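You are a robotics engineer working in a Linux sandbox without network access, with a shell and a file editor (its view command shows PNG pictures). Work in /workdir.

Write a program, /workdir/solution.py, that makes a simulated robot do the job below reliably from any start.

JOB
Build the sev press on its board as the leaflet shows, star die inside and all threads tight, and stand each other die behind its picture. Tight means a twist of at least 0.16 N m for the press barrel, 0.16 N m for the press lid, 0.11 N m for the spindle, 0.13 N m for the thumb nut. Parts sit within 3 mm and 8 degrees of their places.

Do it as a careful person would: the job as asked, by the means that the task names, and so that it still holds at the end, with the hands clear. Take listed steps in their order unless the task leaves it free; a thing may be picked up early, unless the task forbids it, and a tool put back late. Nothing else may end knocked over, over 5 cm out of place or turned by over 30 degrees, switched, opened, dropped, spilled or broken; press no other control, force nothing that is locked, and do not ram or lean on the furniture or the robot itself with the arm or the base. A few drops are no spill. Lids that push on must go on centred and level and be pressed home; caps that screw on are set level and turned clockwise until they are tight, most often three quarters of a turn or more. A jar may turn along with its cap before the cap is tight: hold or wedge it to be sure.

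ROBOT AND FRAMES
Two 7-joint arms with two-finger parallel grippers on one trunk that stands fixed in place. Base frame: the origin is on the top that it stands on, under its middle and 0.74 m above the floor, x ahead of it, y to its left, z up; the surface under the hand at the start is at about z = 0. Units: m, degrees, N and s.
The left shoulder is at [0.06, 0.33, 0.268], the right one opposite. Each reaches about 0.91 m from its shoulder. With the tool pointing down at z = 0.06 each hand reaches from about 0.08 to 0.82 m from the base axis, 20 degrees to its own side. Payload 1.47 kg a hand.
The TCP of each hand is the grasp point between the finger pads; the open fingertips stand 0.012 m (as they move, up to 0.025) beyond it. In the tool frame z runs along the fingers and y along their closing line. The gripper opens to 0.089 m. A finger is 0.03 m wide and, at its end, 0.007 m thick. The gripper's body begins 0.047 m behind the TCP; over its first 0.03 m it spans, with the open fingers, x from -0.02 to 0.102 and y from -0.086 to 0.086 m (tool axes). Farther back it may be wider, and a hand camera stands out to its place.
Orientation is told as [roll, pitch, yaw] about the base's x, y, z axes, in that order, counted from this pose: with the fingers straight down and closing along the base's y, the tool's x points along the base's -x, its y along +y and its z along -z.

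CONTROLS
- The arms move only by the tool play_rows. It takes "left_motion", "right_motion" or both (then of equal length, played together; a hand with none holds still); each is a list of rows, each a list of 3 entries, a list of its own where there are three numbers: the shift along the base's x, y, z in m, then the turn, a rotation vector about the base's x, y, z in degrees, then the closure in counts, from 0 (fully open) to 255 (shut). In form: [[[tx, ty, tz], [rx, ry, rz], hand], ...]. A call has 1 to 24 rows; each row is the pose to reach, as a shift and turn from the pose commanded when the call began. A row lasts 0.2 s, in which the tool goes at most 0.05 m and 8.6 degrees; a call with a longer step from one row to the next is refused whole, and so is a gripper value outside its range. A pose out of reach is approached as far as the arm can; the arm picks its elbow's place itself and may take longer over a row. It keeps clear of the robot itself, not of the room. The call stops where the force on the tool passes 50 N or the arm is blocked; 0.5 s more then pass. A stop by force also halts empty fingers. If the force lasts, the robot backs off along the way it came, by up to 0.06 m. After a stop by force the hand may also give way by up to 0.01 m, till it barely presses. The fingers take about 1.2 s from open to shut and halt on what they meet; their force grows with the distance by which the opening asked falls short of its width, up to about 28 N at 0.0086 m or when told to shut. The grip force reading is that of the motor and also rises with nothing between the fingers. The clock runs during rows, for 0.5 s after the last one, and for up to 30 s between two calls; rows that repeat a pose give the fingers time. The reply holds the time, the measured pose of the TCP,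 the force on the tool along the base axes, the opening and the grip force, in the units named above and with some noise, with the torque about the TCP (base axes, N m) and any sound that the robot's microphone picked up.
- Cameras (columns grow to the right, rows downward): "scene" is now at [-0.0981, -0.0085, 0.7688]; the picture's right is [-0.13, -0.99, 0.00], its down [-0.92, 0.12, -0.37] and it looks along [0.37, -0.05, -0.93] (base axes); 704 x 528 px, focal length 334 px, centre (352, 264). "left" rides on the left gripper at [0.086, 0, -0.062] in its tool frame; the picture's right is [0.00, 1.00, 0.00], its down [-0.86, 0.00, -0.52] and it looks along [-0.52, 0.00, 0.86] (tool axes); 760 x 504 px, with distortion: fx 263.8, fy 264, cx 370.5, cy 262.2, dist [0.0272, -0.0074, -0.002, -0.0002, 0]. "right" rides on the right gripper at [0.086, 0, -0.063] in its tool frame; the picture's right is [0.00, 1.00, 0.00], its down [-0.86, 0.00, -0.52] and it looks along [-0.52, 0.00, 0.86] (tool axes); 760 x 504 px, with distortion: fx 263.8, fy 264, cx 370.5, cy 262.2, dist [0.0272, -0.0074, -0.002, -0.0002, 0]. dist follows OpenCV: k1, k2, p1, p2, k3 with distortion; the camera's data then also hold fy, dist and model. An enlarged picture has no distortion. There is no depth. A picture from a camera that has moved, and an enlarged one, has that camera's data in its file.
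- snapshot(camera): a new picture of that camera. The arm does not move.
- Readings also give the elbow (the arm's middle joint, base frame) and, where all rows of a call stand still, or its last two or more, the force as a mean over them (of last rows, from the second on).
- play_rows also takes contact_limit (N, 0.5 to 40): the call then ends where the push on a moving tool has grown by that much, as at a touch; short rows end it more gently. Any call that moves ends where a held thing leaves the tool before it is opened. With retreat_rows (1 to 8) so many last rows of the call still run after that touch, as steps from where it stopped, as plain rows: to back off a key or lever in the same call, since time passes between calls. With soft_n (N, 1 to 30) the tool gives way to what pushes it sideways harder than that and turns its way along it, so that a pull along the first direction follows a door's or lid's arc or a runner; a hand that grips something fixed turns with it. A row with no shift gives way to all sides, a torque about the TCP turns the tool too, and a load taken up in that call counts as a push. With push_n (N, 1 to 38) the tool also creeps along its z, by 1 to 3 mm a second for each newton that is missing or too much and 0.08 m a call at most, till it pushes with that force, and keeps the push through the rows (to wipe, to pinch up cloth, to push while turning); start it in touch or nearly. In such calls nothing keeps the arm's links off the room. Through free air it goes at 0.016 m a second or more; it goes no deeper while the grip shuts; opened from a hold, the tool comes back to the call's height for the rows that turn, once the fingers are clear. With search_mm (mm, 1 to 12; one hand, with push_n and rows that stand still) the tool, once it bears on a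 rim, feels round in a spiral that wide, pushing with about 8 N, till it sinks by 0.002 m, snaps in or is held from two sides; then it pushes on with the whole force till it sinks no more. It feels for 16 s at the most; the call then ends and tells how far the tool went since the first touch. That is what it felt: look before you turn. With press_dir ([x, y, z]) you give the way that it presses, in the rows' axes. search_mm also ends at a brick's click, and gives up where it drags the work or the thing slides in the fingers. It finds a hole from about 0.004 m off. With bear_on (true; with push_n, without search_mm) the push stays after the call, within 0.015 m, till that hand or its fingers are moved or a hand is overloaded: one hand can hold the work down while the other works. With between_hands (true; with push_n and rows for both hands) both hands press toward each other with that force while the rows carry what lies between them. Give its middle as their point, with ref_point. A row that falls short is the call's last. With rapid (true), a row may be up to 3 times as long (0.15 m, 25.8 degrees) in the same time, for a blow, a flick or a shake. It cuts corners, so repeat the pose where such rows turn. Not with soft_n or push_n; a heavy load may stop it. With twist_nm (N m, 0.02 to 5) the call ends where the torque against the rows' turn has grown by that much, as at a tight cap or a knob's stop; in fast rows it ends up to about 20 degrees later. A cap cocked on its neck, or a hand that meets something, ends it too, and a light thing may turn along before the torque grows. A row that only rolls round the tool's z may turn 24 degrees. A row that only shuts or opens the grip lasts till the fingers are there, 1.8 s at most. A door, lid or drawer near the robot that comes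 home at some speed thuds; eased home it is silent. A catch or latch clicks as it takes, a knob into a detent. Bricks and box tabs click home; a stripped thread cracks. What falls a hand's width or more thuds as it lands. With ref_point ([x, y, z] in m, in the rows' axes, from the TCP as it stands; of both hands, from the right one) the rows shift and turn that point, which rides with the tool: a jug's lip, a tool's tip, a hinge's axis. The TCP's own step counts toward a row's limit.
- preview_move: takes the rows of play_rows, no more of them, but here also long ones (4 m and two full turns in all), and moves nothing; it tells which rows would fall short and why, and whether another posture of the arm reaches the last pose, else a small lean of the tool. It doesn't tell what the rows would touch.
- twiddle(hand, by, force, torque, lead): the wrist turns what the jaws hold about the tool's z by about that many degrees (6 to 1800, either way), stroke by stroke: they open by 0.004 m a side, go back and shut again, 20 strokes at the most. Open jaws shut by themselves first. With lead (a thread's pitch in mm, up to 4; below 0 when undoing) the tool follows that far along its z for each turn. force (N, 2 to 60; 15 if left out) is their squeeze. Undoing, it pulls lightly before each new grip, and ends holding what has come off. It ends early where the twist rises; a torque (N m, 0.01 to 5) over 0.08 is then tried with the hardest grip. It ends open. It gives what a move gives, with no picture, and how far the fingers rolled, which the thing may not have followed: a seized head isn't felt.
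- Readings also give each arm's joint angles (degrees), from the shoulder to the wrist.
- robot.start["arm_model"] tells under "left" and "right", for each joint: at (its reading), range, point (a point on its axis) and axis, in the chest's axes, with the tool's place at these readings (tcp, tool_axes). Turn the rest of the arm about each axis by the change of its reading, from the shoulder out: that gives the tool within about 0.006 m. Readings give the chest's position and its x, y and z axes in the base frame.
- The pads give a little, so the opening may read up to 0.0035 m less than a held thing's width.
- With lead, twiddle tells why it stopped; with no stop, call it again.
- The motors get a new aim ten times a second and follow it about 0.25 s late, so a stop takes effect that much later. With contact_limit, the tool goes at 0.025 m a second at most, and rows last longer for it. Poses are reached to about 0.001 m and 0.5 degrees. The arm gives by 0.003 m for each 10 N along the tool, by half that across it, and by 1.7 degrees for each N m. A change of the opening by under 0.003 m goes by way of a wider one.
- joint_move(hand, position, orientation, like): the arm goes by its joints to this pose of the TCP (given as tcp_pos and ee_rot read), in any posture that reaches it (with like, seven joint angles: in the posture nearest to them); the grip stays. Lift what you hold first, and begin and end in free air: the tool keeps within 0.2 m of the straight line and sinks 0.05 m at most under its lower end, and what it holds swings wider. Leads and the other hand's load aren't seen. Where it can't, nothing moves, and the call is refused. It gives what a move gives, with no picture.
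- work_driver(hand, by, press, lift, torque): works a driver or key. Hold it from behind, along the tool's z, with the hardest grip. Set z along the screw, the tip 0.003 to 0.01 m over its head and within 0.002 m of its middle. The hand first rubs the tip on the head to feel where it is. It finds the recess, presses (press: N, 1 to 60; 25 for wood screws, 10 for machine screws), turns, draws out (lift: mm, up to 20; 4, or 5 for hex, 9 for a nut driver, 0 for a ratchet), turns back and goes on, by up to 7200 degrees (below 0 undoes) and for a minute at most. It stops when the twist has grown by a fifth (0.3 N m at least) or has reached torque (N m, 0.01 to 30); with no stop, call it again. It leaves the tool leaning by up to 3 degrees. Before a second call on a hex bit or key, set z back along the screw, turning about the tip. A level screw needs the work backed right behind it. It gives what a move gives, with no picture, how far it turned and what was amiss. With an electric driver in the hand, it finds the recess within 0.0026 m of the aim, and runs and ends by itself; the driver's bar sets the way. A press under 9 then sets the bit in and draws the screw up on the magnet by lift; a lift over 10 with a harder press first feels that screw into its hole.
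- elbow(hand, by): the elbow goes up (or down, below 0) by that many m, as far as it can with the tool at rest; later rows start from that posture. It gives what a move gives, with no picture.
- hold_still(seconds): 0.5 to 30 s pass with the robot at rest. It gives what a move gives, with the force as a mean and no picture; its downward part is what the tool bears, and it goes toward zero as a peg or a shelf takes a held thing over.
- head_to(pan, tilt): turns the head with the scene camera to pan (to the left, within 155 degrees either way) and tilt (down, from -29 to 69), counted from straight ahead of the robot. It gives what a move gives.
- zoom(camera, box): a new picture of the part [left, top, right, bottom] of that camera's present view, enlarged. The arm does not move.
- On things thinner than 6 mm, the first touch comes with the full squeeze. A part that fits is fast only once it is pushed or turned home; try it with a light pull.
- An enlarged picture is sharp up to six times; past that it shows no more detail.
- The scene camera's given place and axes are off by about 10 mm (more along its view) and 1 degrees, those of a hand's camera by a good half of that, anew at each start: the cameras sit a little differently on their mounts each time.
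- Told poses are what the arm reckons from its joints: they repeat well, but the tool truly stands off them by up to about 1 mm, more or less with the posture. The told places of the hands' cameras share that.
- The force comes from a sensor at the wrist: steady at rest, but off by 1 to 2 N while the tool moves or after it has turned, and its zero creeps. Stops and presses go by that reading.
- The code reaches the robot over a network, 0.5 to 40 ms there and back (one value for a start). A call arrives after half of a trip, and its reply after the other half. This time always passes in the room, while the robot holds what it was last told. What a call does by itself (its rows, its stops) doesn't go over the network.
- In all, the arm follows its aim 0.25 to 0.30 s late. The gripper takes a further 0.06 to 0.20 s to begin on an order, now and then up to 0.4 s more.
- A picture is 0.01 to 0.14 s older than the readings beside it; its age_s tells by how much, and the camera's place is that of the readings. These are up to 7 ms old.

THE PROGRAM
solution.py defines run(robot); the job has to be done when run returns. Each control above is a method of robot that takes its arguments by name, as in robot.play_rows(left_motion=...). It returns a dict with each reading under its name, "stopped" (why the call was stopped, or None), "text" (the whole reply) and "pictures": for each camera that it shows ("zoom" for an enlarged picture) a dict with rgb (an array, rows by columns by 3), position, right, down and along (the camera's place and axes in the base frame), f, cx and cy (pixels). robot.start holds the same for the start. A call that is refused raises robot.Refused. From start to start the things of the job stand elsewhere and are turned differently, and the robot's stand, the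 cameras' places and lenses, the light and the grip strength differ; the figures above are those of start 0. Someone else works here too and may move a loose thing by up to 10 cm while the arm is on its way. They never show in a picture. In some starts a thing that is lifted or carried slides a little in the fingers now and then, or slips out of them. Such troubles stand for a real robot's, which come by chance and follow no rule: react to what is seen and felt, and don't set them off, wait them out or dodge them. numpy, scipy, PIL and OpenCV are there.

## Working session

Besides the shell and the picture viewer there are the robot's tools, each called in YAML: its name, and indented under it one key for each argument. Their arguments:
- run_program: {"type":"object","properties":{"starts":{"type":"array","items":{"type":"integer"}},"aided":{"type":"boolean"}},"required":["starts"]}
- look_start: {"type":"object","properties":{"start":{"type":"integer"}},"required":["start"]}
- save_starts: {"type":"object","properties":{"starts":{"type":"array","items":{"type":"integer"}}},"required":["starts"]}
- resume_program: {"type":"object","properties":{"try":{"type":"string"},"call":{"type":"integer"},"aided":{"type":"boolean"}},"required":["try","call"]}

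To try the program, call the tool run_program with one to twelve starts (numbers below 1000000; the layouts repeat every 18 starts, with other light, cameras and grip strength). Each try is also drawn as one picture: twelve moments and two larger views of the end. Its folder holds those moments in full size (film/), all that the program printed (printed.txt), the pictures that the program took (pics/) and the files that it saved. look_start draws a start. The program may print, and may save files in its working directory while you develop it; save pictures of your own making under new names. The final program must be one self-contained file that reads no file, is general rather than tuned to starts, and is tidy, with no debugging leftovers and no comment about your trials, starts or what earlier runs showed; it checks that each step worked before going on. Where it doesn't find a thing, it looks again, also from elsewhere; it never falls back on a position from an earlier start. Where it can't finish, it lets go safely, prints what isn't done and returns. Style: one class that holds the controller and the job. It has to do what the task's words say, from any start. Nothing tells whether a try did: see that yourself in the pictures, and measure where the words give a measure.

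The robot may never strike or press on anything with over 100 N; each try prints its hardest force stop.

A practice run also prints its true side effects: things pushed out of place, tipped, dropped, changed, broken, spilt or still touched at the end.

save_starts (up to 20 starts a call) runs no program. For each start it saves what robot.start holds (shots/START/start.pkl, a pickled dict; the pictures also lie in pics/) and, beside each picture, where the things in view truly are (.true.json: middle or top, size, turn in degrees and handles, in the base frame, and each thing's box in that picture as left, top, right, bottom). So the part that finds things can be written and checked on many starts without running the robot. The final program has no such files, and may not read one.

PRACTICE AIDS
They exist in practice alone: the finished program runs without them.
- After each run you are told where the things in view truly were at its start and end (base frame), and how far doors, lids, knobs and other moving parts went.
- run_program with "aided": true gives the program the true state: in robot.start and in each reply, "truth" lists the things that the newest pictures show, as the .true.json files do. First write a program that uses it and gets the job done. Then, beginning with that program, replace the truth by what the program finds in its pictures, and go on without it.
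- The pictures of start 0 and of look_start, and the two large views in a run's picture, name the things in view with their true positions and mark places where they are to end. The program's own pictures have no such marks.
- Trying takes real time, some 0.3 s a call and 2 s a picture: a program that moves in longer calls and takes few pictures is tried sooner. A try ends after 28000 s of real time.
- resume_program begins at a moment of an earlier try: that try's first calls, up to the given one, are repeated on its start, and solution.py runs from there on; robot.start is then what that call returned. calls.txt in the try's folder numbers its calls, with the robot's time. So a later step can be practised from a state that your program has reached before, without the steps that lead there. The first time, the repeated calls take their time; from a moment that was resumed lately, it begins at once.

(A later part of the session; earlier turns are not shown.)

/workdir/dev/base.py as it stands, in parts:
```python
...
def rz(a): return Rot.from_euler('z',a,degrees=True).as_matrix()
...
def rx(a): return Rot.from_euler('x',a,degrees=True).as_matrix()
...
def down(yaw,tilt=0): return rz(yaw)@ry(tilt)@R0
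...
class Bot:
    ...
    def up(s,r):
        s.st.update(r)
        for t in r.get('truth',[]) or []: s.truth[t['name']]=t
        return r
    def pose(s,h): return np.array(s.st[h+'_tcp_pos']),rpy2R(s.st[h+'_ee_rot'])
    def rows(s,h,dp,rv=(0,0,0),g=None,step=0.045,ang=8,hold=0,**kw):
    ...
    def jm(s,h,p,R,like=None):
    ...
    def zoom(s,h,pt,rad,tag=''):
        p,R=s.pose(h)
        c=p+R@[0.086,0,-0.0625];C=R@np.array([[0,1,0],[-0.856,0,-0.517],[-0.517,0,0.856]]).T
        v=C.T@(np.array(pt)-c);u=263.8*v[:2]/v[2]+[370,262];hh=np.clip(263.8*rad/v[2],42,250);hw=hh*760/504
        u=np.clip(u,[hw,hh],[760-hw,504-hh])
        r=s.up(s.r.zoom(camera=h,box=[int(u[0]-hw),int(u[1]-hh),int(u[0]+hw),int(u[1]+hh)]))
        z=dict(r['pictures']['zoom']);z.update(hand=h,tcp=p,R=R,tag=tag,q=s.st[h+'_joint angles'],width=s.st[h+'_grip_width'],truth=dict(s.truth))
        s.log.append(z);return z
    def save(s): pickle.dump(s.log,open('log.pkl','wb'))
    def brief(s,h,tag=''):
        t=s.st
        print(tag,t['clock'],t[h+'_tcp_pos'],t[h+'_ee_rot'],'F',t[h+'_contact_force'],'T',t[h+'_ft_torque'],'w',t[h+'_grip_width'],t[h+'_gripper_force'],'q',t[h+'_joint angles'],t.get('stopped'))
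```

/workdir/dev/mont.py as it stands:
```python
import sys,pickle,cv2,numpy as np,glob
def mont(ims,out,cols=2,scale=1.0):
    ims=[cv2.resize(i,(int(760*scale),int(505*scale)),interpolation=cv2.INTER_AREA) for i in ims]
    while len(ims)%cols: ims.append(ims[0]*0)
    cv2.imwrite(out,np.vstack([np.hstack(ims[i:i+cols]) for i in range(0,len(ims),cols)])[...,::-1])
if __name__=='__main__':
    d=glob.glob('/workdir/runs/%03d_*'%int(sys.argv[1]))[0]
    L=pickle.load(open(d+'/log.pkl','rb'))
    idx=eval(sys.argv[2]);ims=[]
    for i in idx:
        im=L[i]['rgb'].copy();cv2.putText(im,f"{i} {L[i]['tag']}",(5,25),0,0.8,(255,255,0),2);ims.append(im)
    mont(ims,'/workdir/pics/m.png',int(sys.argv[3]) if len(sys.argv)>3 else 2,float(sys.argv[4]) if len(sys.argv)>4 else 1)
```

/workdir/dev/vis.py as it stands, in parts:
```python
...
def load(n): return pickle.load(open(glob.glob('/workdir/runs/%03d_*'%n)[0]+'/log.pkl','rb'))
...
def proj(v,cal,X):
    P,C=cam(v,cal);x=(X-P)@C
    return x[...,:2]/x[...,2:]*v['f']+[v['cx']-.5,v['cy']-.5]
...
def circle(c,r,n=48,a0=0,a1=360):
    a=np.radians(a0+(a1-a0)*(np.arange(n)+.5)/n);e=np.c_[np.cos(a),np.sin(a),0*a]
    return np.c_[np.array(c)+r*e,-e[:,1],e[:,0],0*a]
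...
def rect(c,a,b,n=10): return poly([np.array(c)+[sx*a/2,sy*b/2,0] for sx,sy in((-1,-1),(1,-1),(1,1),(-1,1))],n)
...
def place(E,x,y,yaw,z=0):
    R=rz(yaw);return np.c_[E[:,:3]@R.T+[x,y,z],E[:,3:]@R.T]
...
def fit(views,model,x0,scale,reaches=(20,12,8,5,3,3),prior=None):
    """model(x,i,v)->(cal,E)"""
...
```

```bash
cd /workdir/dev; cat > m3.py <<'E'
from vis import *
from scipy.ndimage import maximum_filter
CAL=pickle.load(open('cal.pkl','rb'))
def grad(v):
    if 'gx' not in v:
        s=cv2.GaussianBlur(np.sqrt(v['rgb'].astype(np.float32))*16,(0,0),1.0)
        v['gx']=cv2.Sobel(s,cv2.CV_32F,1,0)/8;v['gy']=cv2.Sobel(s,cv2.CV_32F,0,1)/8
def score(v,cal,X,T):
    grad(v);u=proj(v,cal,X);t=proj(v,cal,X+1e-4*T)-u;t/=np.linalg.norm(t,axis=-1,keepdims=True)
    sh=u.shape[:-1];u=u.reshape(-1,sh[-1],2).astype(np.float32);t=t.reshape(u.shape)
    g=cv2.remap(v['gx'],u[...,0],u[...,1],1)*t[...,1:]-cv2.remap(v['gy'],u[...,0],u[...,1],1)*t[...,:1]
    return np.sqrt(np.linalg.norm(g,axis=-1)).reshape(sh)
if __name__=='__main__':
  L5=load(5);L4=load(4)
  for name,L,cal,c0,rm,z0,z1 in [('die ring',L5,CAL[5],[(27.7,20),(21.5,3)],31,0,24),('press lid',L5,CAL[5],[(30,16),(5,26.5)],33,0,31),('thumb nut',L5,CAL[5],[(12.5,16),(8,20)],15,0,23),('piston',L5,CAL[5],[(22,8),(6,73)],25,0,77),('press barrel',L5,CAL[5],[(23,95),(25,95)],29,80,99),('spindle',L4,CAL[4],[(2.3,112),(11,90)],16,35,116),('star',L4,CAL[4],[(25.5,27)],28,10,30)]:
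    V=[v for v in L if v['tag']==name];t=V[0]['truth'][name if name!='star' else 'star die']['centre']
    model=lambda x,i,v:(cal,np.vstack([circle([x[0],x[1],x[3+2*k]/1000],x[2+2*k]/1000) for k in range(len(c0))]))
    x,e,f=fit(V,model,np.r_[t[:2],np.ravel(c0)],[.001,.001]+[1,1]*len(c0),reaches=(16,10,5,3))
    print(name,t,x,e,f)
    rs=np.arange(1,rm,.1);zs=np.arange(z0,z1,.15);a=np.radians(np.arange(0,360,8));e=np.c_[np.cos(a),np.sin(a),0*a]
    S=[]
    for z in zs:
        X=np.r_[x[:2],z/1000]+rs[:,None,None]/1000*e;T=np.c_[-e[:,1],e[:,0],0*a]+0*X
        S.append(sum(score(v,cal,X,T).mean(-1) for v in V)/len(V))
    S=np.array(S);pk=np.argwhere(S==maximum_filter(S,9));pk=sorted(pk,key=lambda p:-S[p[0],p[1]])[:10]
    print('   ',' '.join(f'(r{rs[j]:.1f} z{zs[i]:.1f} {S[i,j]:.2f})' for i,j in pk))
E
time python3 m3.py
```

```text
die ring [0.367, 0.528, 0.01] [ 0.3676  0.5291 27.4699 19.8574 20.8264  2.821 ] 0.48604680999385363 0.6848341232227488
    (r27.5 z19.8 4.45) (r26.5 z18.4 4.06) (r20.8 z2.9 3.89) (r21.0 z0.0 2.91) (r20.5 z5.8 2.53) (r29.8 z19.8 2.22) (r24.9 z14.2 2.11) (r30.7 z16.3 2.10) (r20.2 z9.0 2.05) (r24.1 z21.0 2.03)
press lid [0.388, 0.308, 0.014] [ 0.3887  0.3085 29.8949 15.3727  5.3097 25.7852] 0.44846423423449955 0.6637362637362637
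    (r5.3 z25.8 5.39) (r29.9 z15.4 4.75) (r6.8 z27.6 4.70) (r1.0 z19.5 2.81) (r5.1 z29.5 2.67) (r5.2 z23.2 2.66) (r2.9 z21.9 2.65) (r12.2 z27.6 2.63) (r1.9 z30.1 2.61) (r1.2 z30.9 2.60)
thumb nut [0.181, 0.173, 0.01] [ 0.1816  0.1732 12.5168 15.3885  8.0011 19.4262] 0.8784193518332812 0.5511221945137157
    (r8.0 z19.3 3.35) (r12.5 z15.3 3.18) (r13.2 z0.3 1.61) (r1.0 z8.1 1.45) (r14.0 z1.6 1.38) (r12.5 z9.2 1.35) (r4.5 z3.6 1.34) (r9.1 z10.0 1.33) (r12.7 z6.0 1.29) (r8.1 z8.7 1.29)
piston [0.454, 0.213, 0.037] [ 0.455   0.2131 22.1057  7.7155  5.9958 72.9017] 0.3160456591993941 0.9246119733924612
    (r22.1 z7.6 5.28) (r6.0 z72.9 4.44) (r7.0 z71.8 4.31) (r22.8 z1.1 2.27) (r1.2 z63.8 2.07) (r23.8 z4.0 1.98) (r7.2 z65.2 1.93) (r7.1 z36.1 1.88) (r7.3 z8.4 1.87) (r7.2 z34.8 1.84)
press barrel [0.266, 0.323, 0.048] [ 0.2667  0.3238 22.7706 93.5007 24.1602 95.6575] 0.903047094133456 0.5489749430523918
    (r22.8 z93.5 5.76) (r23.7 z94.9 4.57) (r25.0 z94.7 4.23) (r25.9 z90.7 3.47) (r25.9 z92.6 3.47) (r25.2 z91.4 3.32) (r26.6 z87.2 2.66) (r23.8 z89.2 2.60) (r26.5 z85.4 2.58) (r23.9 z87.4 2.51)
spindle [0.34, -0.449, 0.062] [  0.3415  -0.4486   2.0389 111.4072  10.8938  93.4534] 0.8522945761777191 0.541860465116279
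    (r5.1 z40.8 3.74) (r4.7 z39.5 3.48) (r5.6 z39.5 3.42) (r2.0 z111.3 3.21) (r3.4 z40.1 3.08) (r5.6 z42.9 3.04) (r2.5 z38.1 3.03) (r5.0 z45.0 3.01) (r4.7 z42.9 2.96) (r1.1 z39.0 2.96)
star [0.261, -0.462, 0.026] [ 0.262  -0.4614 25.5064 25.8217] 0.19928424038690906 0.93
    (r25.5 z25.8 3.49) (r4.2 z26.1 2.72) (r2.2 z27.3 2.43) (r2.8 z26.8 2.41) (r3.7 z23.7 2.31) (r1.0 z25.2 2.10) (r1.0 z12.7 1.98) (r25.6 z22.9 1.96) (r1.6 z11.7 1.86) (r1.8 z13.2 1.86)
real	0m23.520s
user	0m22.899s
sys	0m0.713s
```

```bash
cd /workdir
cat > solution.py <<'E'
import sys; sys.path.insert(0,'/workdir/dev')
from base import *
def run(robot):
    sys.stdout=open('out.txt','w',buffering=1)
    b=Bot(robot); T={k:np.array(v['centre']) for k,v in b.truth.items()}
    def full(h,tag,box=[0,0,760,504]):
        r=b.up(robot.zoom(camera=h,box=box));z=dict(r['pictures']['zoom']);p,R=b.pose(h) if h!='scene' else (None,None)
        z.update(hand=h,tcp=p,R=R,tag=tag,width=b.st.get(h+'_grip_width'),truth=dict(b.truth));b.log.append(z)
    b.jm('right',[0.33,-0.47,0.33],down(180));b.jm('left',[0.33,0.47,0.33],down(180))
    b.up(robot.head_to(pan=0,tilt=62))
    full('scene','scene',[0,0,704,528]);full('left','left');full('right','right')
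    for g in(50,100,150,200,230,245,255,0):
        b.rows('left',[0,0,0],g=g);b.brief('left',f'g{g}')
        if g in(100,200,255,0): full('left',f'g{g}')
    for d in([.0005,0,0],[0,.0005,0],[0,0,.0005],[-.002,0,0],[0,.002,0],[0,0,-.03],[0,-.05,0]):
        b.rows('left',d);b.brief('left',str(d));b.up(robot.hold_still(seconds=0.5));b.brief('left','  ');b.up(robot.hold_still(seconds=0.5));b.brief('left','  ')
    # look at the other gripper
    b.jm('left',[0.35,0.08,0.2],down(180));b.jm('right',[0.35,-0.14,0.2],down(90,-35))
    full('right','other');b.rows('left',[0,0,0],g=170);full('right','other')
    b.rows('left',[0,0,0],[0,0,-90]);full('right','other');b.rows('left',[0,0,0],g=0);full('right','other')
    b.jm('right',[0.33,-0.47,0.33],down(180))
    for name in('press lid','thumb nut','press barrel'):
        pt=T[name]
        for yaw in(0,90,180,270):
            for z in(0.2,0.02):
                p,R=b.pose('left')
                r=robot.preview_move(left_motion=[[list(np.r_[pt[:2],0.2]-p),list(Rot.from_matrix(down(yaw)@R.T).as_rotvec(degrees=True)),0],[list(np.r_[pt[:2],z]-p),list(Rot.from_matrix(down(yaw)@R.T).as_rotvec(degrees=True)),0]])
                print(name,yaw,z,r['text'])
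    b.save()
E
```

```text
(no output)
```

run_program:
  starts: [6]
  aided: true

```text
start 6: the program ran to its end; ended at 53 s after 73 calls; force stops 0; side effects: none; picture: runs/006_start6/film.png
truly, at the start (base frame, m): press board middle [0.218, -0.03, 0.012], turned -93.0 degrees; die ring middle [0.378, 0.315, 0.01], turned 5.0 degrees; fine die middle [0.318, -0.218, 0.029], turned -88.0 degrees; coarse die middle [0.198, -0.222, 0.029], turned -88.0 degrees; ribbon die middle [0.378, -0.216, 0.029], turned -88.0 degrees; three hole die middle [0.258, -0.22, 0.029], turned -88.0 degrees; star die middle [0.199, -0.329, 0.026], turned -97.0 degrees; piston middle [0.354, -0.042, 0.037], turned 77.0 degrees; cross handle middle [0.366, 0.192, 0.008], turned -134.0 degrees; press barrel middle [0.167, 0.222, 0.048], turned 13.0 degrees; press lid middle [0.189, 0.448, 0.014], turned -103.0 degrees; spindle middle [0.278, -0.338, 0.062], turned -97.0 degrees; thumb nut middle [0.189, 0.289, 0.01], turned -9.0 degrees; sev press leaflet middle [0.541, -0.137, 0.133], turned -97.0 degrees; die holder middle [0.288, -0.219, 0.009], turned -88.0 degrees; parts holder middle [0.238, -0.333, 0.02], turned -97.0 degrees
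truly, at the end (base frame, m): press board middle [0.218, -0.03, 0.012], turned -93.0 degrees; die ring middle [0.378, 0.315, 0.01], turned 5.0 degrees; fine die middle [0.318, -0.218, 0.029], turned -88.0 degrees; coarse die middle [0.198, -0.222, 0.029], turned -88.0 degrees; ribbon die middle [0.378, -0.216, 0.029], turned -88.0 degrees; three hole die middle [0.258, -0.22, 0.029], turned -88.0 degrees; star die middle [0.199, -0.329, 0.026], turned -97.0 degrees; piston middle [0.354, -0.042, 0.037], turned 77.0 degrees; cross handle middle [0.366, 0.192, 0.008], turned -134.0 degrees; press barrel middle [0.167, 0.222, 0.048], turned 13.0 degrees; press lid middle [0.189, 0.448, 0.014], turned -103.0 degrees; spindle middle [0.278, -0.338, 0.062], turned -97.0 degrees; thumb nut middle [0.189, 0.289, 0.01], turned -9.0 degrees; sev press leaflet middle [0.541, -0.137, 0.133], turned -97.0 degrees; die holder middle [0.288, -0.219, 0.009], turned -88.0 degrees; parts holder middle [0.238, -0.333, 0.02], turned -97.0 degrees
```

```bash
cd /workdir; cut -c1-330 runs/006*/out.txt | sed 's/ q \[.*//; s/ F \[.*w / w /'; python3 dev/mont.py 6 "[0,1,2,4,5,7,8,9,10]" 3 0.62; python3 - <<'E'
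import json
print({t['foot_top_z'][0] for s in range(18) for t in json.load(open(f'shots/{s}/pics/000_scene.true.json'))['things'] if t['name']=='press board'})
E
```

```text
jm right [ 0.33 -0.47  0.33] [-27. -34.   0. 131.   0.  83. -27.] [-27.3, -34.1, -0.1, 130.9, -0.1, 83.2, -27.2] None
jm left [0.33 0.47 0.33] [-27. -34.   0. 131.   0.  83. -27.] [-27.5, -34.1, 0.0, 130.9, 0.1, 83.3, -27.5] None
g50 8.7 [0.3298, 0.4701, 0.3299] [0.1, 0.0, 179.9] w 0.072 0.0
g100 10.1 [0.3298, 0.4701, 0.3299] [0.1, 0.0, 179.9] w 0.054 0.0
g150 11.2 [0.3298, 0.4701, 0.3298] [0.1, 0.0, 179.9] w 0.0367 0.0
g200 12.4 [0.3298, 0.4701, 0.3298] [0.1, 0.0, 179.9] w 0.0187 0.1
g230 13.6 [0.3298, 0.4701, 0.3297] [0.1, 0.0, 179.9] w 0.0079 0.0
g245 15.0 [0.3297, 0.4701, 0.3297] [0.1, 0.0, 179.9] w 0.0041 0.0
g255 15.9 [0.3297, 0.4701, 0.3296] [0.1, 0.0, 179.9] w 0.0 22.1
g0 17.9 [0.3297, 0.4701, 0.3303] [0.1, 0.0, 179.9] w 0.0888 0.0
[0.0005, 0, 0] 18.7 [0.3309, 0.47, 0.3299] [0.1, 0.0, 179.9] w 0.0888 0.1
   19.8 [0.3308, 0.47, 0.3299] [0.1, 0.0, 179.9] w 0.0888 0.0
   20.8 [0.3308, 0.47, 0.3299] [0.1, 0.0, 179.9] w 0.0888 0.1
[0, 0.0005, 0] 21.5 [0.3308, 0.47, 0.3299] [0.1, 0.0, 179.9] w 0.0888 0.1
   22.5 [0.3308, 0.47, 0.3299] [0.1, 0.0, 179.9] w 0.0888 0.1
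   23.6 [0.3308, 0.47, 0.3299] [0.1, 0.0, 179.9] w 0.0888 0.1
[0, 0, 0.0005] 24.3 [0.3308, 0.47, 0.3299] [0.1, 0.0, 179.9] w 0.0888 0.0
   25.3 [0.3308, 0.47, 0.3299] [0.1, 0.0, 179.9] w 0.0888 0.2
   26.3 [0.3308, 0.47, 0.3299] [0.1, 0.0, 179.9] w 0.0888 0.0
[-0.002, 0, 0] 27.1 [0.3286, 0.4711, 0.33] [0.1, 0.0, 179.9] w 0.0888 0.1
   28.1 [0.3288, 0.471, 0.3301] [0.1, 0.0, 179.9] w 0.0888 0.1
   29.1 [0.3288, 0.471, 0.3301] [0.1, 0.0, 179.9] w 0.0888 0.0
[0, 0.002, 0] 29.9 [0.3287, 0.4721, 0.3301] [0.1, 0.0, 179.9] w 0.0888 0.1
   30.9 [0.3287, 0.472, 0.3301] [0.1, 0.0, 179.9] w 0.0888 0.0
   31.9 [0.3287, 0.472, 0.3301] [0.1, 0.0, 179.9] w 0.0888 0.1
[0, 0, -0.03] 32.7 [0.3283, 0.4725, 0.3008] [0.1, -0.1, 179.9] w 0.0888 0.0
   33.7 [0.3282, 0.4725, 0.301] [0.1, 0.0, 179.9] w 0.0888 0.1
   34.7 [0.3282, 0.4725, 0.3009] [0.1, 0.0, 179.9] w 0.0888 0.1
[0, -0.05, 0] 35.6 [0.3282, 0.4223, 0.301] [0.0, 0.0, 179.9] w 0.0888 0.1
   36.7 [0.3283, 0.4224, 0.3008] [0.1, 0.0, 179.9] w 0.0888 0.0
   37.7 [0.3282, 0.4224, 0.3009] [0.1, 0.0, 179.9] w 0.0888 0.1
jm left [0.35 0.08 0.2 ] [ 41. -15.   0. 137.   0.  58.  41.] [39.6, -14.7, 1.2, 137.1, 0.4, 57.6, 40.4] None
jm right [ 0.35 -0.14  0.2 ] [ 40. -33. -23. 157.  30.  45.  90.] [38.3, -32.3, -21.2, 157.1, 31.4, 45.6, 88.2] None
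jm right [ 0.33 -0.47  0.33] [-27. -34.   0. 131.   0.  83. -27.] [-27.2, -34.2, -0.3, 131.0, 0.0, 83.2, -27.3] None
press lid 0 0.2 left hand would fall short: row 1, 2 (row 1: the arm would meet the robot's body; short by 0.098 m and 21.0 degrees; another posture of the arm reaches the last pose)
press lid 0 0.02 left hand would fall short: row 1, 2 (row 1: the arm would meet the robot's body; short by 0.098 m and 21.0 degrees; another posture of the arm reaches the last pose)
press lid 90 0.2 every row is in reach
press lid 90 0.02 left hand would fall short: row 2 (row 2: the arm would meet the robot's body; short by 0.03 m and 0.0 degrees; another posture of the arm reaches the last pose)
press lid 180 0.2 every row is in reach
press lid 180 0.02 left hand would fall short: row 2 (row 2: the arm would meet the robot's body; short by 0.029 m and 0.0 degrees; another posture of the arm reaches the last pose)
press lid 270 0.2 left hand would fall short: row 1, 2 (row 1: joint 2, 7 at its end (1 is at the shoulder); short by 0.074 m and 33.0 degrees; another posture of the arm reaches the last pose)
press lid 270 0.02 left hand would fall short: row 1, 2 (row 1: joint 2, 7 at its end (1 is at the shoulder); short by 0.074 m and 33.0 degrees; another posture of the arm reaches the last pose)
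thumb nut 0 0.2 left hand would fall short: row 1, 2 (row 1: the arm would meet the robot's body; short by 0.02 m and 7.0 degrees; no clear posture reaches the last pose from here; it does with the tool turned by [0.0, 30.0, 0.0] degrees about the base axes)
thumb nut 0 0.02 left hand would fall short: row 1, 2 (row 1: the arm would meet the robot's body; short by 0.02 m and 7.0 degrees; no clear posture reaches the last pose from here; it does with the tool turned by [0.0, 30.0, 0.0] degrees about the base axes)
thumb nut 90 0.2 left hand would fall short: row 1, 2 (row 1: the arm would meet the robot's body; short by 0.012 m and 0.0 degrees; no clear posture reaches the last pose from here; it does with the tool turned by [0.0, 15.0, 0.0] degrees about the base axes)
thumb nut 90 0.02 left hand would fall short: row 1, 2 (row 1: the arm would meet the robot's body; short by 0.012 m and 0.0 degrees; no clear posture reaches the last pose from here)
thumb nut 180 0.2 every row is in reach
thumb nut 180 0.02 left hand would fall short: row 2 (row 2: joint 2, 4 at its end (1 is at the shoulder); short by 0.085 m and 0.0 degrees; another posture of the arm reaches the last pose)
thumb nut 270 0.2 left hand would fall short: row 1, 2 (row 1: the arm would meet the robot's body; short by 0.014 m and 9.0 degrees; no clear posture reaches the last pose from here; it does with the tool turned by [0.0, 15.0, 0.0] degrees about the base axes)
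thumb nut 270 0.02 left hand would fall short: row 1, 2 (row 1: the arm would meet the robot's body; short by 0.014 m and 9.0 degrees; no clear posture reaches the last pose from here)
press barrel 0 0.2 every row is in reach
press barrel 0 0.02 left hand would fall short: row 2 (row 2: joint 2, 4 at its end (1 is at the shoulder); short by 0.063 m and 0.0 degrees; another posture of the arm reaches the last pose)
press barrel 90 0.2 every row is in reach
press barrel 90 0.02 left hand would fall short: row 2 (row 2: joint 2, 4 at its end (1 is at the shoulder); short by 0.063 m and 0.0 degrees; another posture of the arm reaches the last pose)
press barrel 180 0.2 every row is in reach
press barrel 180 0.02 left hand would fall short: row 2 (row 2: joint 2, 4 at its end (1 is at the shoulder); short by 0.063 m and 0.0 degrees; another posture of the arm reaches the last pose)
press barrel 270 0.2 every row is in reach
press barrel 270 0.02 left hand would fall short: row 2 (row 2: joint 2, 4, 7 at its end (1 is at the shoulder); short by 0.063 m and 0.0 degrees; another posture of the arm reaches the last pose)
{0.0}
```

View /workdir/pics/m.png

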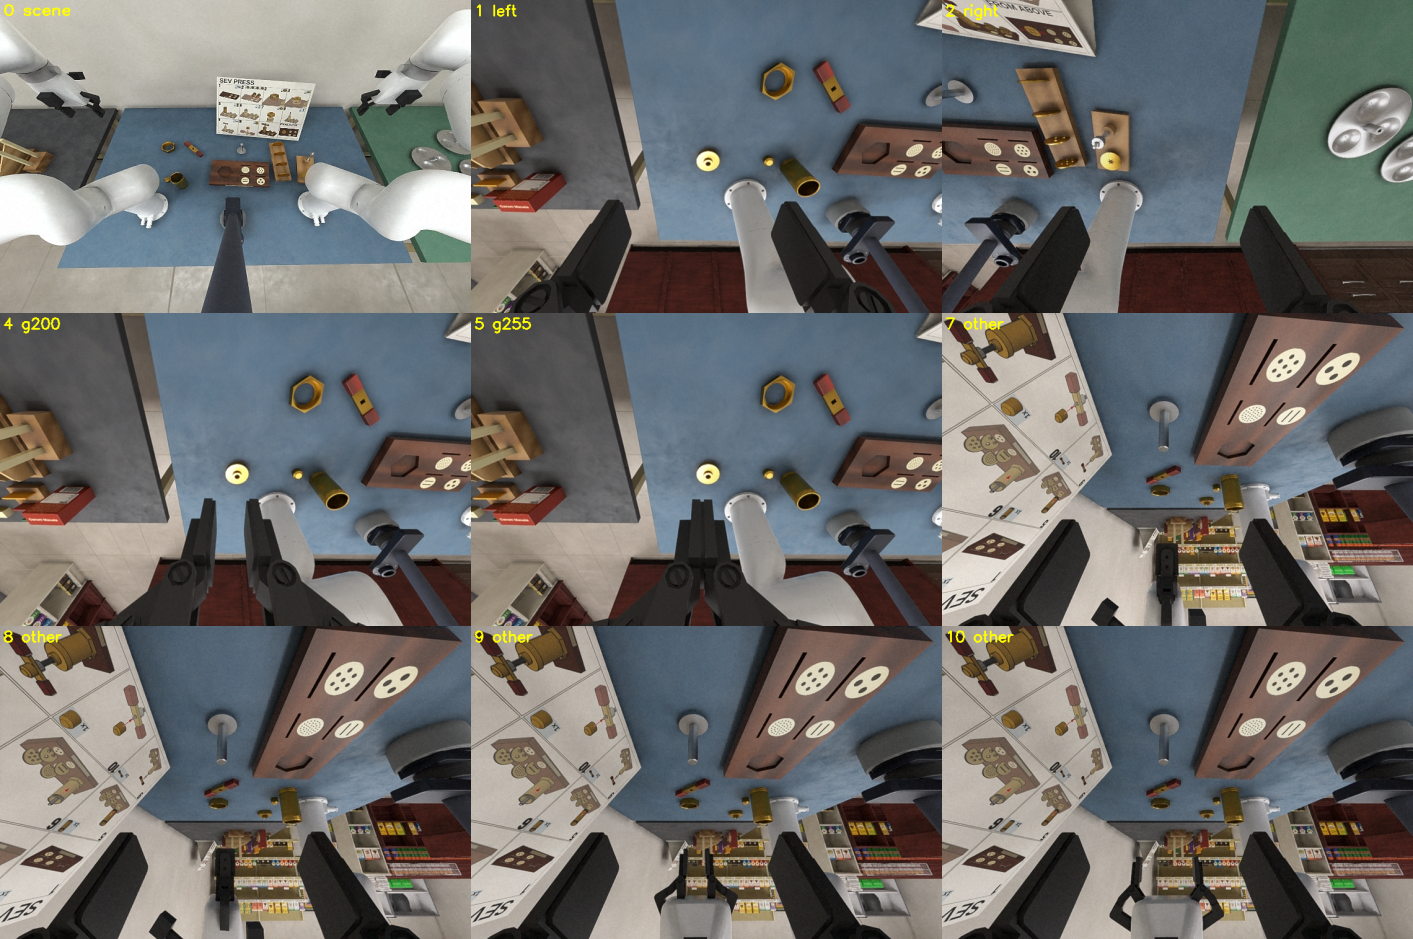

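```bash
cd /workdir/dev; cat > m4.py <<'E'
from vis import *
CAL=pickle.load(open('cal.pkl','rb'))
def rectify(v,cal,O,ex,ey,xr,yr,step,grid=5):
    xs=np.arange(*xr,step);ys=np.arange(yr[1],yr[0],-step)
    G=np.array(O)+xs[None,:,None]/1000*np.array(ex)+ys[:,None,None]/1000*np.array(ey)
    u=proj(v,cal,G).astype(np.float32);im=cv2.remap(v['rgb'],u[...,0],u[...,1],1)
    im=(255*(im/255.)**0.7).astype(np.uint8)
    for x in range(int(np.ceil(xr[0]/grid))*grid,int(xr[1]),grid):
        c=int((x-xr[0])/step);im[:6,c]=(255,255,0)
        if x%(2*grid)==0:cv2.putText(im,str(x),(c-8,18),0,0.35,(255,255,0))
    for y in range(int(np.ceil(yr[0]/grid))*grid+grid,int(yr[1]),grid):
        r=int((yr[1]-y)/step);im[r,:6]=(255,255,0);im[r,::12]=(255,255,0)
        if y%(2*grid)==0:cv2.putText(im,str(y),(8,r+4),0,0.35,(255,255,0))
    return im
def row(ims):
    H=max(i.shape[0] for i in ims);return np.hstack([np.pad(i,((0,H-i.shape[0]),(0,4),(0,0))) for i in ims])
def col(ims):
    W=max(i.shape[1] for i in ims);return np.vstack([np.pad(i,((0,4),(0,W-i.shape[1]),(0,0))) for i in ims])
if __name__=='__main__':
    L=load(4);L6=load(6);L5=load(5);c=CAL[4];ims=[]
    ims.append(rectify(L[19],c,[.3413,-.4486,0],[1,0,0],[0,0,1],(-20,20),(50,118),.14))
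    v=L6[5];R=v['R'];ims.append(rectify(v,np.zeros(6),v['tcp']+R@[.015,0,0],R[:,1],R[:,2],(-50,50),(-45,35),.2))
    v=L6[9];ims.append(rectify(v,np.zeros(6),[.35,.08-0.01,.2],[1,0,0],[0,0,1],(-90,90),(-35,120),.35,10))
    a=row(ims);ims=[]
    for i,x in((12,.2415),(12,.1815),(11,.3015)):
        ims.append(rectify(L[i],c,[x+.0015,-.3095,.0294],[0,1,0],[0,0,1],(-30,30),(-15,30),.2))
    ims.append(rectify(L[20],c,[.262,-.4614,.0262],rz(-81)[:,0],rz(-81)[:,1],(-30,30),(-22,23),.2))
    b=row(ims)
    ims=[rectify(L[14],c,[.3015,-.4548,.012],rz(-81)[:,1],rz(-81)[:,0],(-85,85),(-50,50),.35,10),
         rectify(L5[12],CAL[5],[.4957,.4365,.012],rz(-169)[:,0],rz(-169)[:,1],(-70,70),(-20,20),.2)]
    cv2.imwrite('/workdir/pics/m.png',col([a,b,row(ims)])[...,::-1])
E
python3 m4.py
```

```text
(no output)
```

View /workdir/pics/m.png

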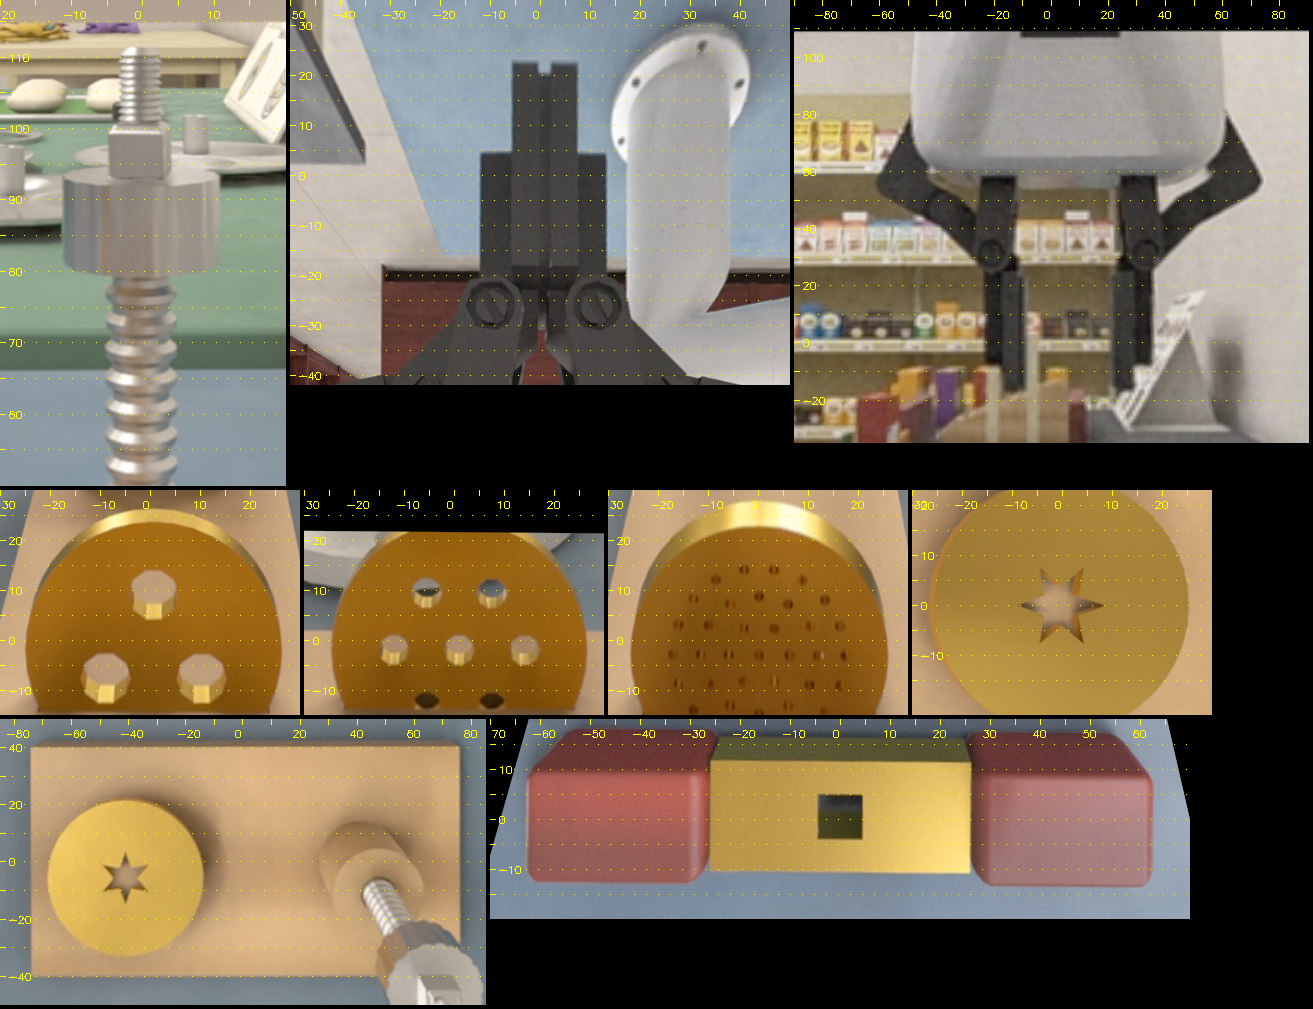

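```bash
cd /workdir/dev
cat > m5.py <<'E'
from vis import *
import json
S={}
for s in range(18):
    v=pickle.load(open(f'../shots/{s}/start.pkl','rb'))['pictures']['scene'];T=json.load(open(f'../shots/{s}/pics/000_scene.true.json'))['things']
    L=np.log(v['rgb'].astype(float)+8);c=np.dstack([L[...,0]-L[...,2],L[...,1]-L[...,2],L.mean(2)])
    G=np.stack(np.meshgrid(np.arange(.15,.5,.01),np.arange(-.3,.45,.01),[0]),-1).reshape(-1,3);u=proj(v,np.zeros(6),G).astype(int)
    t=np.median(c[u[:,1],u[:,0]],0);S.setdefault('table',[]).append(t)
    for x in T:
        l,tp,r,b=x['box'];p=(c[tp:b,l:r]-t).reshape(-1,3);p=p[p[:,0]>0.3]
        if len(p)>5:S.setdefault(x['name'],[]).append(np.percentile(p,[20,50,80],axis=0).T.ravel())
for k,a in S.items(): print(k.ljust(18),np.round(np.min(a,0),2),np.round(np.max(a,0),2))
# leaflet, holders, pocket depth, handle bar
L6=load(6);v=L6[0]
from m4 import rectify,row,col
ims=[rectify(v,np.zeros(6),np.r_[.541,-.137,0]+rz(-97)@[0,-.0965,0],rz(-97)[:,0],rz(-97)@rx(63)[:,1],(-240,240),(-30,330),1,20)]
CAL=pickle.load(open('cal.pkl','rb'));L=load(4);L5=load(5)
ims.append(rectify(L[8],CAL[4],np.r_[.1937,-.094,0]+rz(-89)@[-.065,-.03005,0],rz(-89)[:,0],[0,0,1],(-25,25),(5,30),.15,2))
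V=[v for v in L5 if v['tag']=='cross handle']
def model(x,i,v): return CAL[5],place(np.vstack([rect([0,0,x[3]],x[4],x[4],8),rect([0,0,x[3]],x[5],x[6],10)]),*x[:3])
x,e,f=fit(V,model,[.4957,.4365,-169,.012,.009,.052,.022],[.001,.001,1,.001,.001,.001,.001],reaches=(10,6,3));print(x,e,f)
ims.append(rectify(V[0],CAL[5],np.r_[x[:2],0]+rz(x[2])@[0,.011,0],rz(x[2])[:,0],[0,0,1],(0,70),(-4,22),.15,2))
cv2.imwrite('/workdir/pics/m.png',row([ims[0],col(ims[1:])])[...,::-1])
E
python3 m5.py
```

```text
Traceback (most recent call last):
  File "/workdir/dev/m5.py", line 10, in <module>
    l,tp,r,b=x['box'];p=(c[tp:b,l:r]-t).reshape(-1,3);p=p[p[:,0]>0.3]
             ~^^^^^^^
KeyError: 'box'
```

View /workdir/pics/m.png

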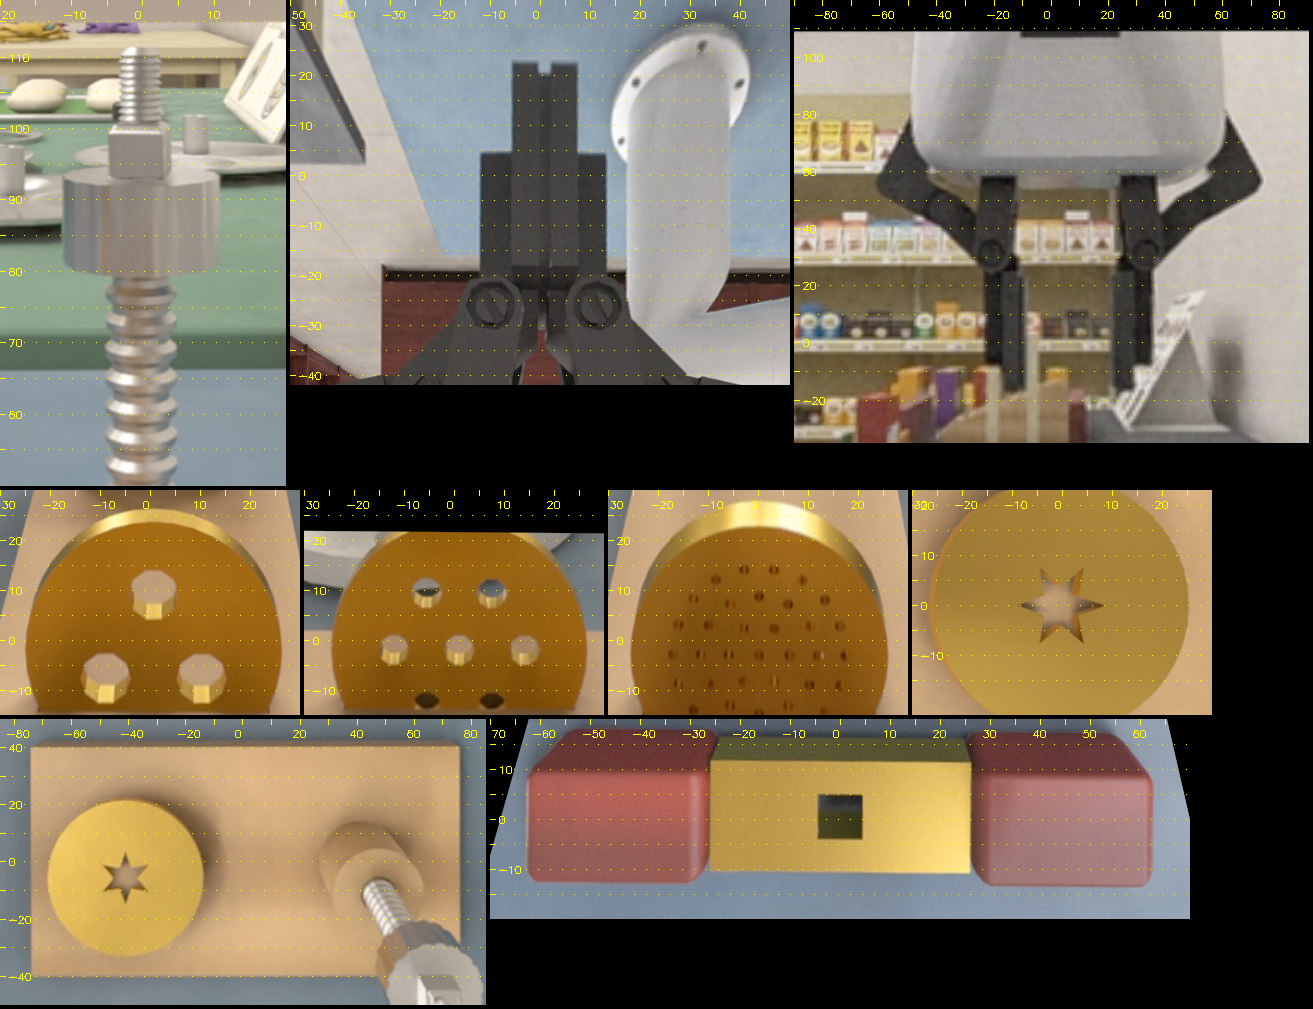

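```bash
cd /workdir/dev; sed -i "s/    for x in T:/    for x in [x for x in T if 'box' in x]:/" m5.py; python3 m5.py
```

```text
table              [-0.47 -0.21  4.33] [-0.25 -0.09  4.66]
press board        [ 0.64  0.85  0.94  0.28  0.34  0.39 -0.53 -0.38 -0.25] [ 0.79  0.91  1.02  0.31  0.37  0.42 -0.35 -0.22 -0.1 ]
die ring           [ 0.58  0.87  1.37  0.3   0.53  0.91 -0.93 -0.6  -0.1 ] [ 0.72  1.07  2.09  0.42  0.68  1.54 -0.23 -0.04  0.15]
fine die           [ 0.95  1.08  1.8   0.5   0.61  1.16 -0.71 -0.57 -0.01] [ 1.24  2.1   2.29  0.71  1.42  1.62 -0.48  0.02  0.17]
coarse die         [ 0.44  1.01  1.41  0.18  0.54  0.87 -0.81 -0.55 -0.11] [ 1.21  1.7   2.04  0.7   1.07  1.37 -0.39  0.02  0.65]
ribbon die         [ 0.87  1.23  1.91  0.45  0.71  1.25 -0.75 -0.59 -0.14] [ 1.12  2.07  2.35  0.61  1.41  1.66 -0.55 -0.17  0.09]
three hole die     [ 0.96  1.05  1.62  0.51  0.57  1.02 -0.84 -0.58 -0.11] [ 1.26  1.94  2.22  0.75  1.28  1.51 -0.4   0.02  0.16]
star die           [ 0.96  1.4   1.53  0.54  0.93  1.06 -0.23 -0.18 -0.07] [ 1.18  1.53  1.59  0.71  1.05  1.12 -0.03  0.01  0.12]
piston             [0.32 0.35 0.37 0.13 0.15 0.16 0.12 0.15 0.22] [0.34 0.39 0.4  0.15 0.17 0.18 0.32 0.38 0.46]
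cross handle       [ 0.61  1.    1.21  0.1   0.27  0.69 -0.8  -0.39 -0.12] [ 0.86  1.14  1.43  0.2   0.3   0.86 -0.4  -0.17  0.07]
press barrel       [ 0.53  0.7   0.93  0.32  0.44  0.6  -1.42 -0.99 -0.58] [ 0.87  1.32  1.88  0.53  0.88  1.3  -0.94 -0.63 -0.22]
press lid          [ 0.34  0.56  1.25  0.14  0.3   0.82 -0.74 -0.27 -0.16] [ 1.13  1.58  1.74  0.69  1.08  1.22 -0.04  0.2   0.51]
spindle            [ 0.32  0.38  0.63  0.13  0.17  0.3  -0.19  0.06  0.24] [0.38 0.58 0.88 0.17 0.28 0.45 0.03 0.25 0.58]
thumb nut          [ 0.57  0.94  1.29  0.35  0.61  0.91 -0.94 -0.14 -0.02] [ 0.83  1.16  1.58  0.54  0.78  1.12 -0.32  0.04  0.23]
sev press leaflet  [0.35 0.38 0.42 0.15 0.18 0.2  0.04 0.58 0.71] [0.41 0.43 0.61 0.19 0.2  0.27 0.28 0.76 0.83]
die holder         [ 0.47  0.96  1.06  0.21  0.51  0.58 -0.51 -0.09  0.05] [ 0.91  1.    1.78  0.48  0.54  1.16 -0.18  0.13  0.23]
parts holder       [ 0.39  0.62  0.86  0.17  0.29  0.43 -0.19  0.03  0.21] [0.88 0.97 1.08 0.46 0.53 0.6  0.1  0.33 0.66]
[   0.4958    0.4361 -169.5166    0.0115    0.0089    0.0523    0.0223] 0.38746398353904477 0.8060941828254847
```

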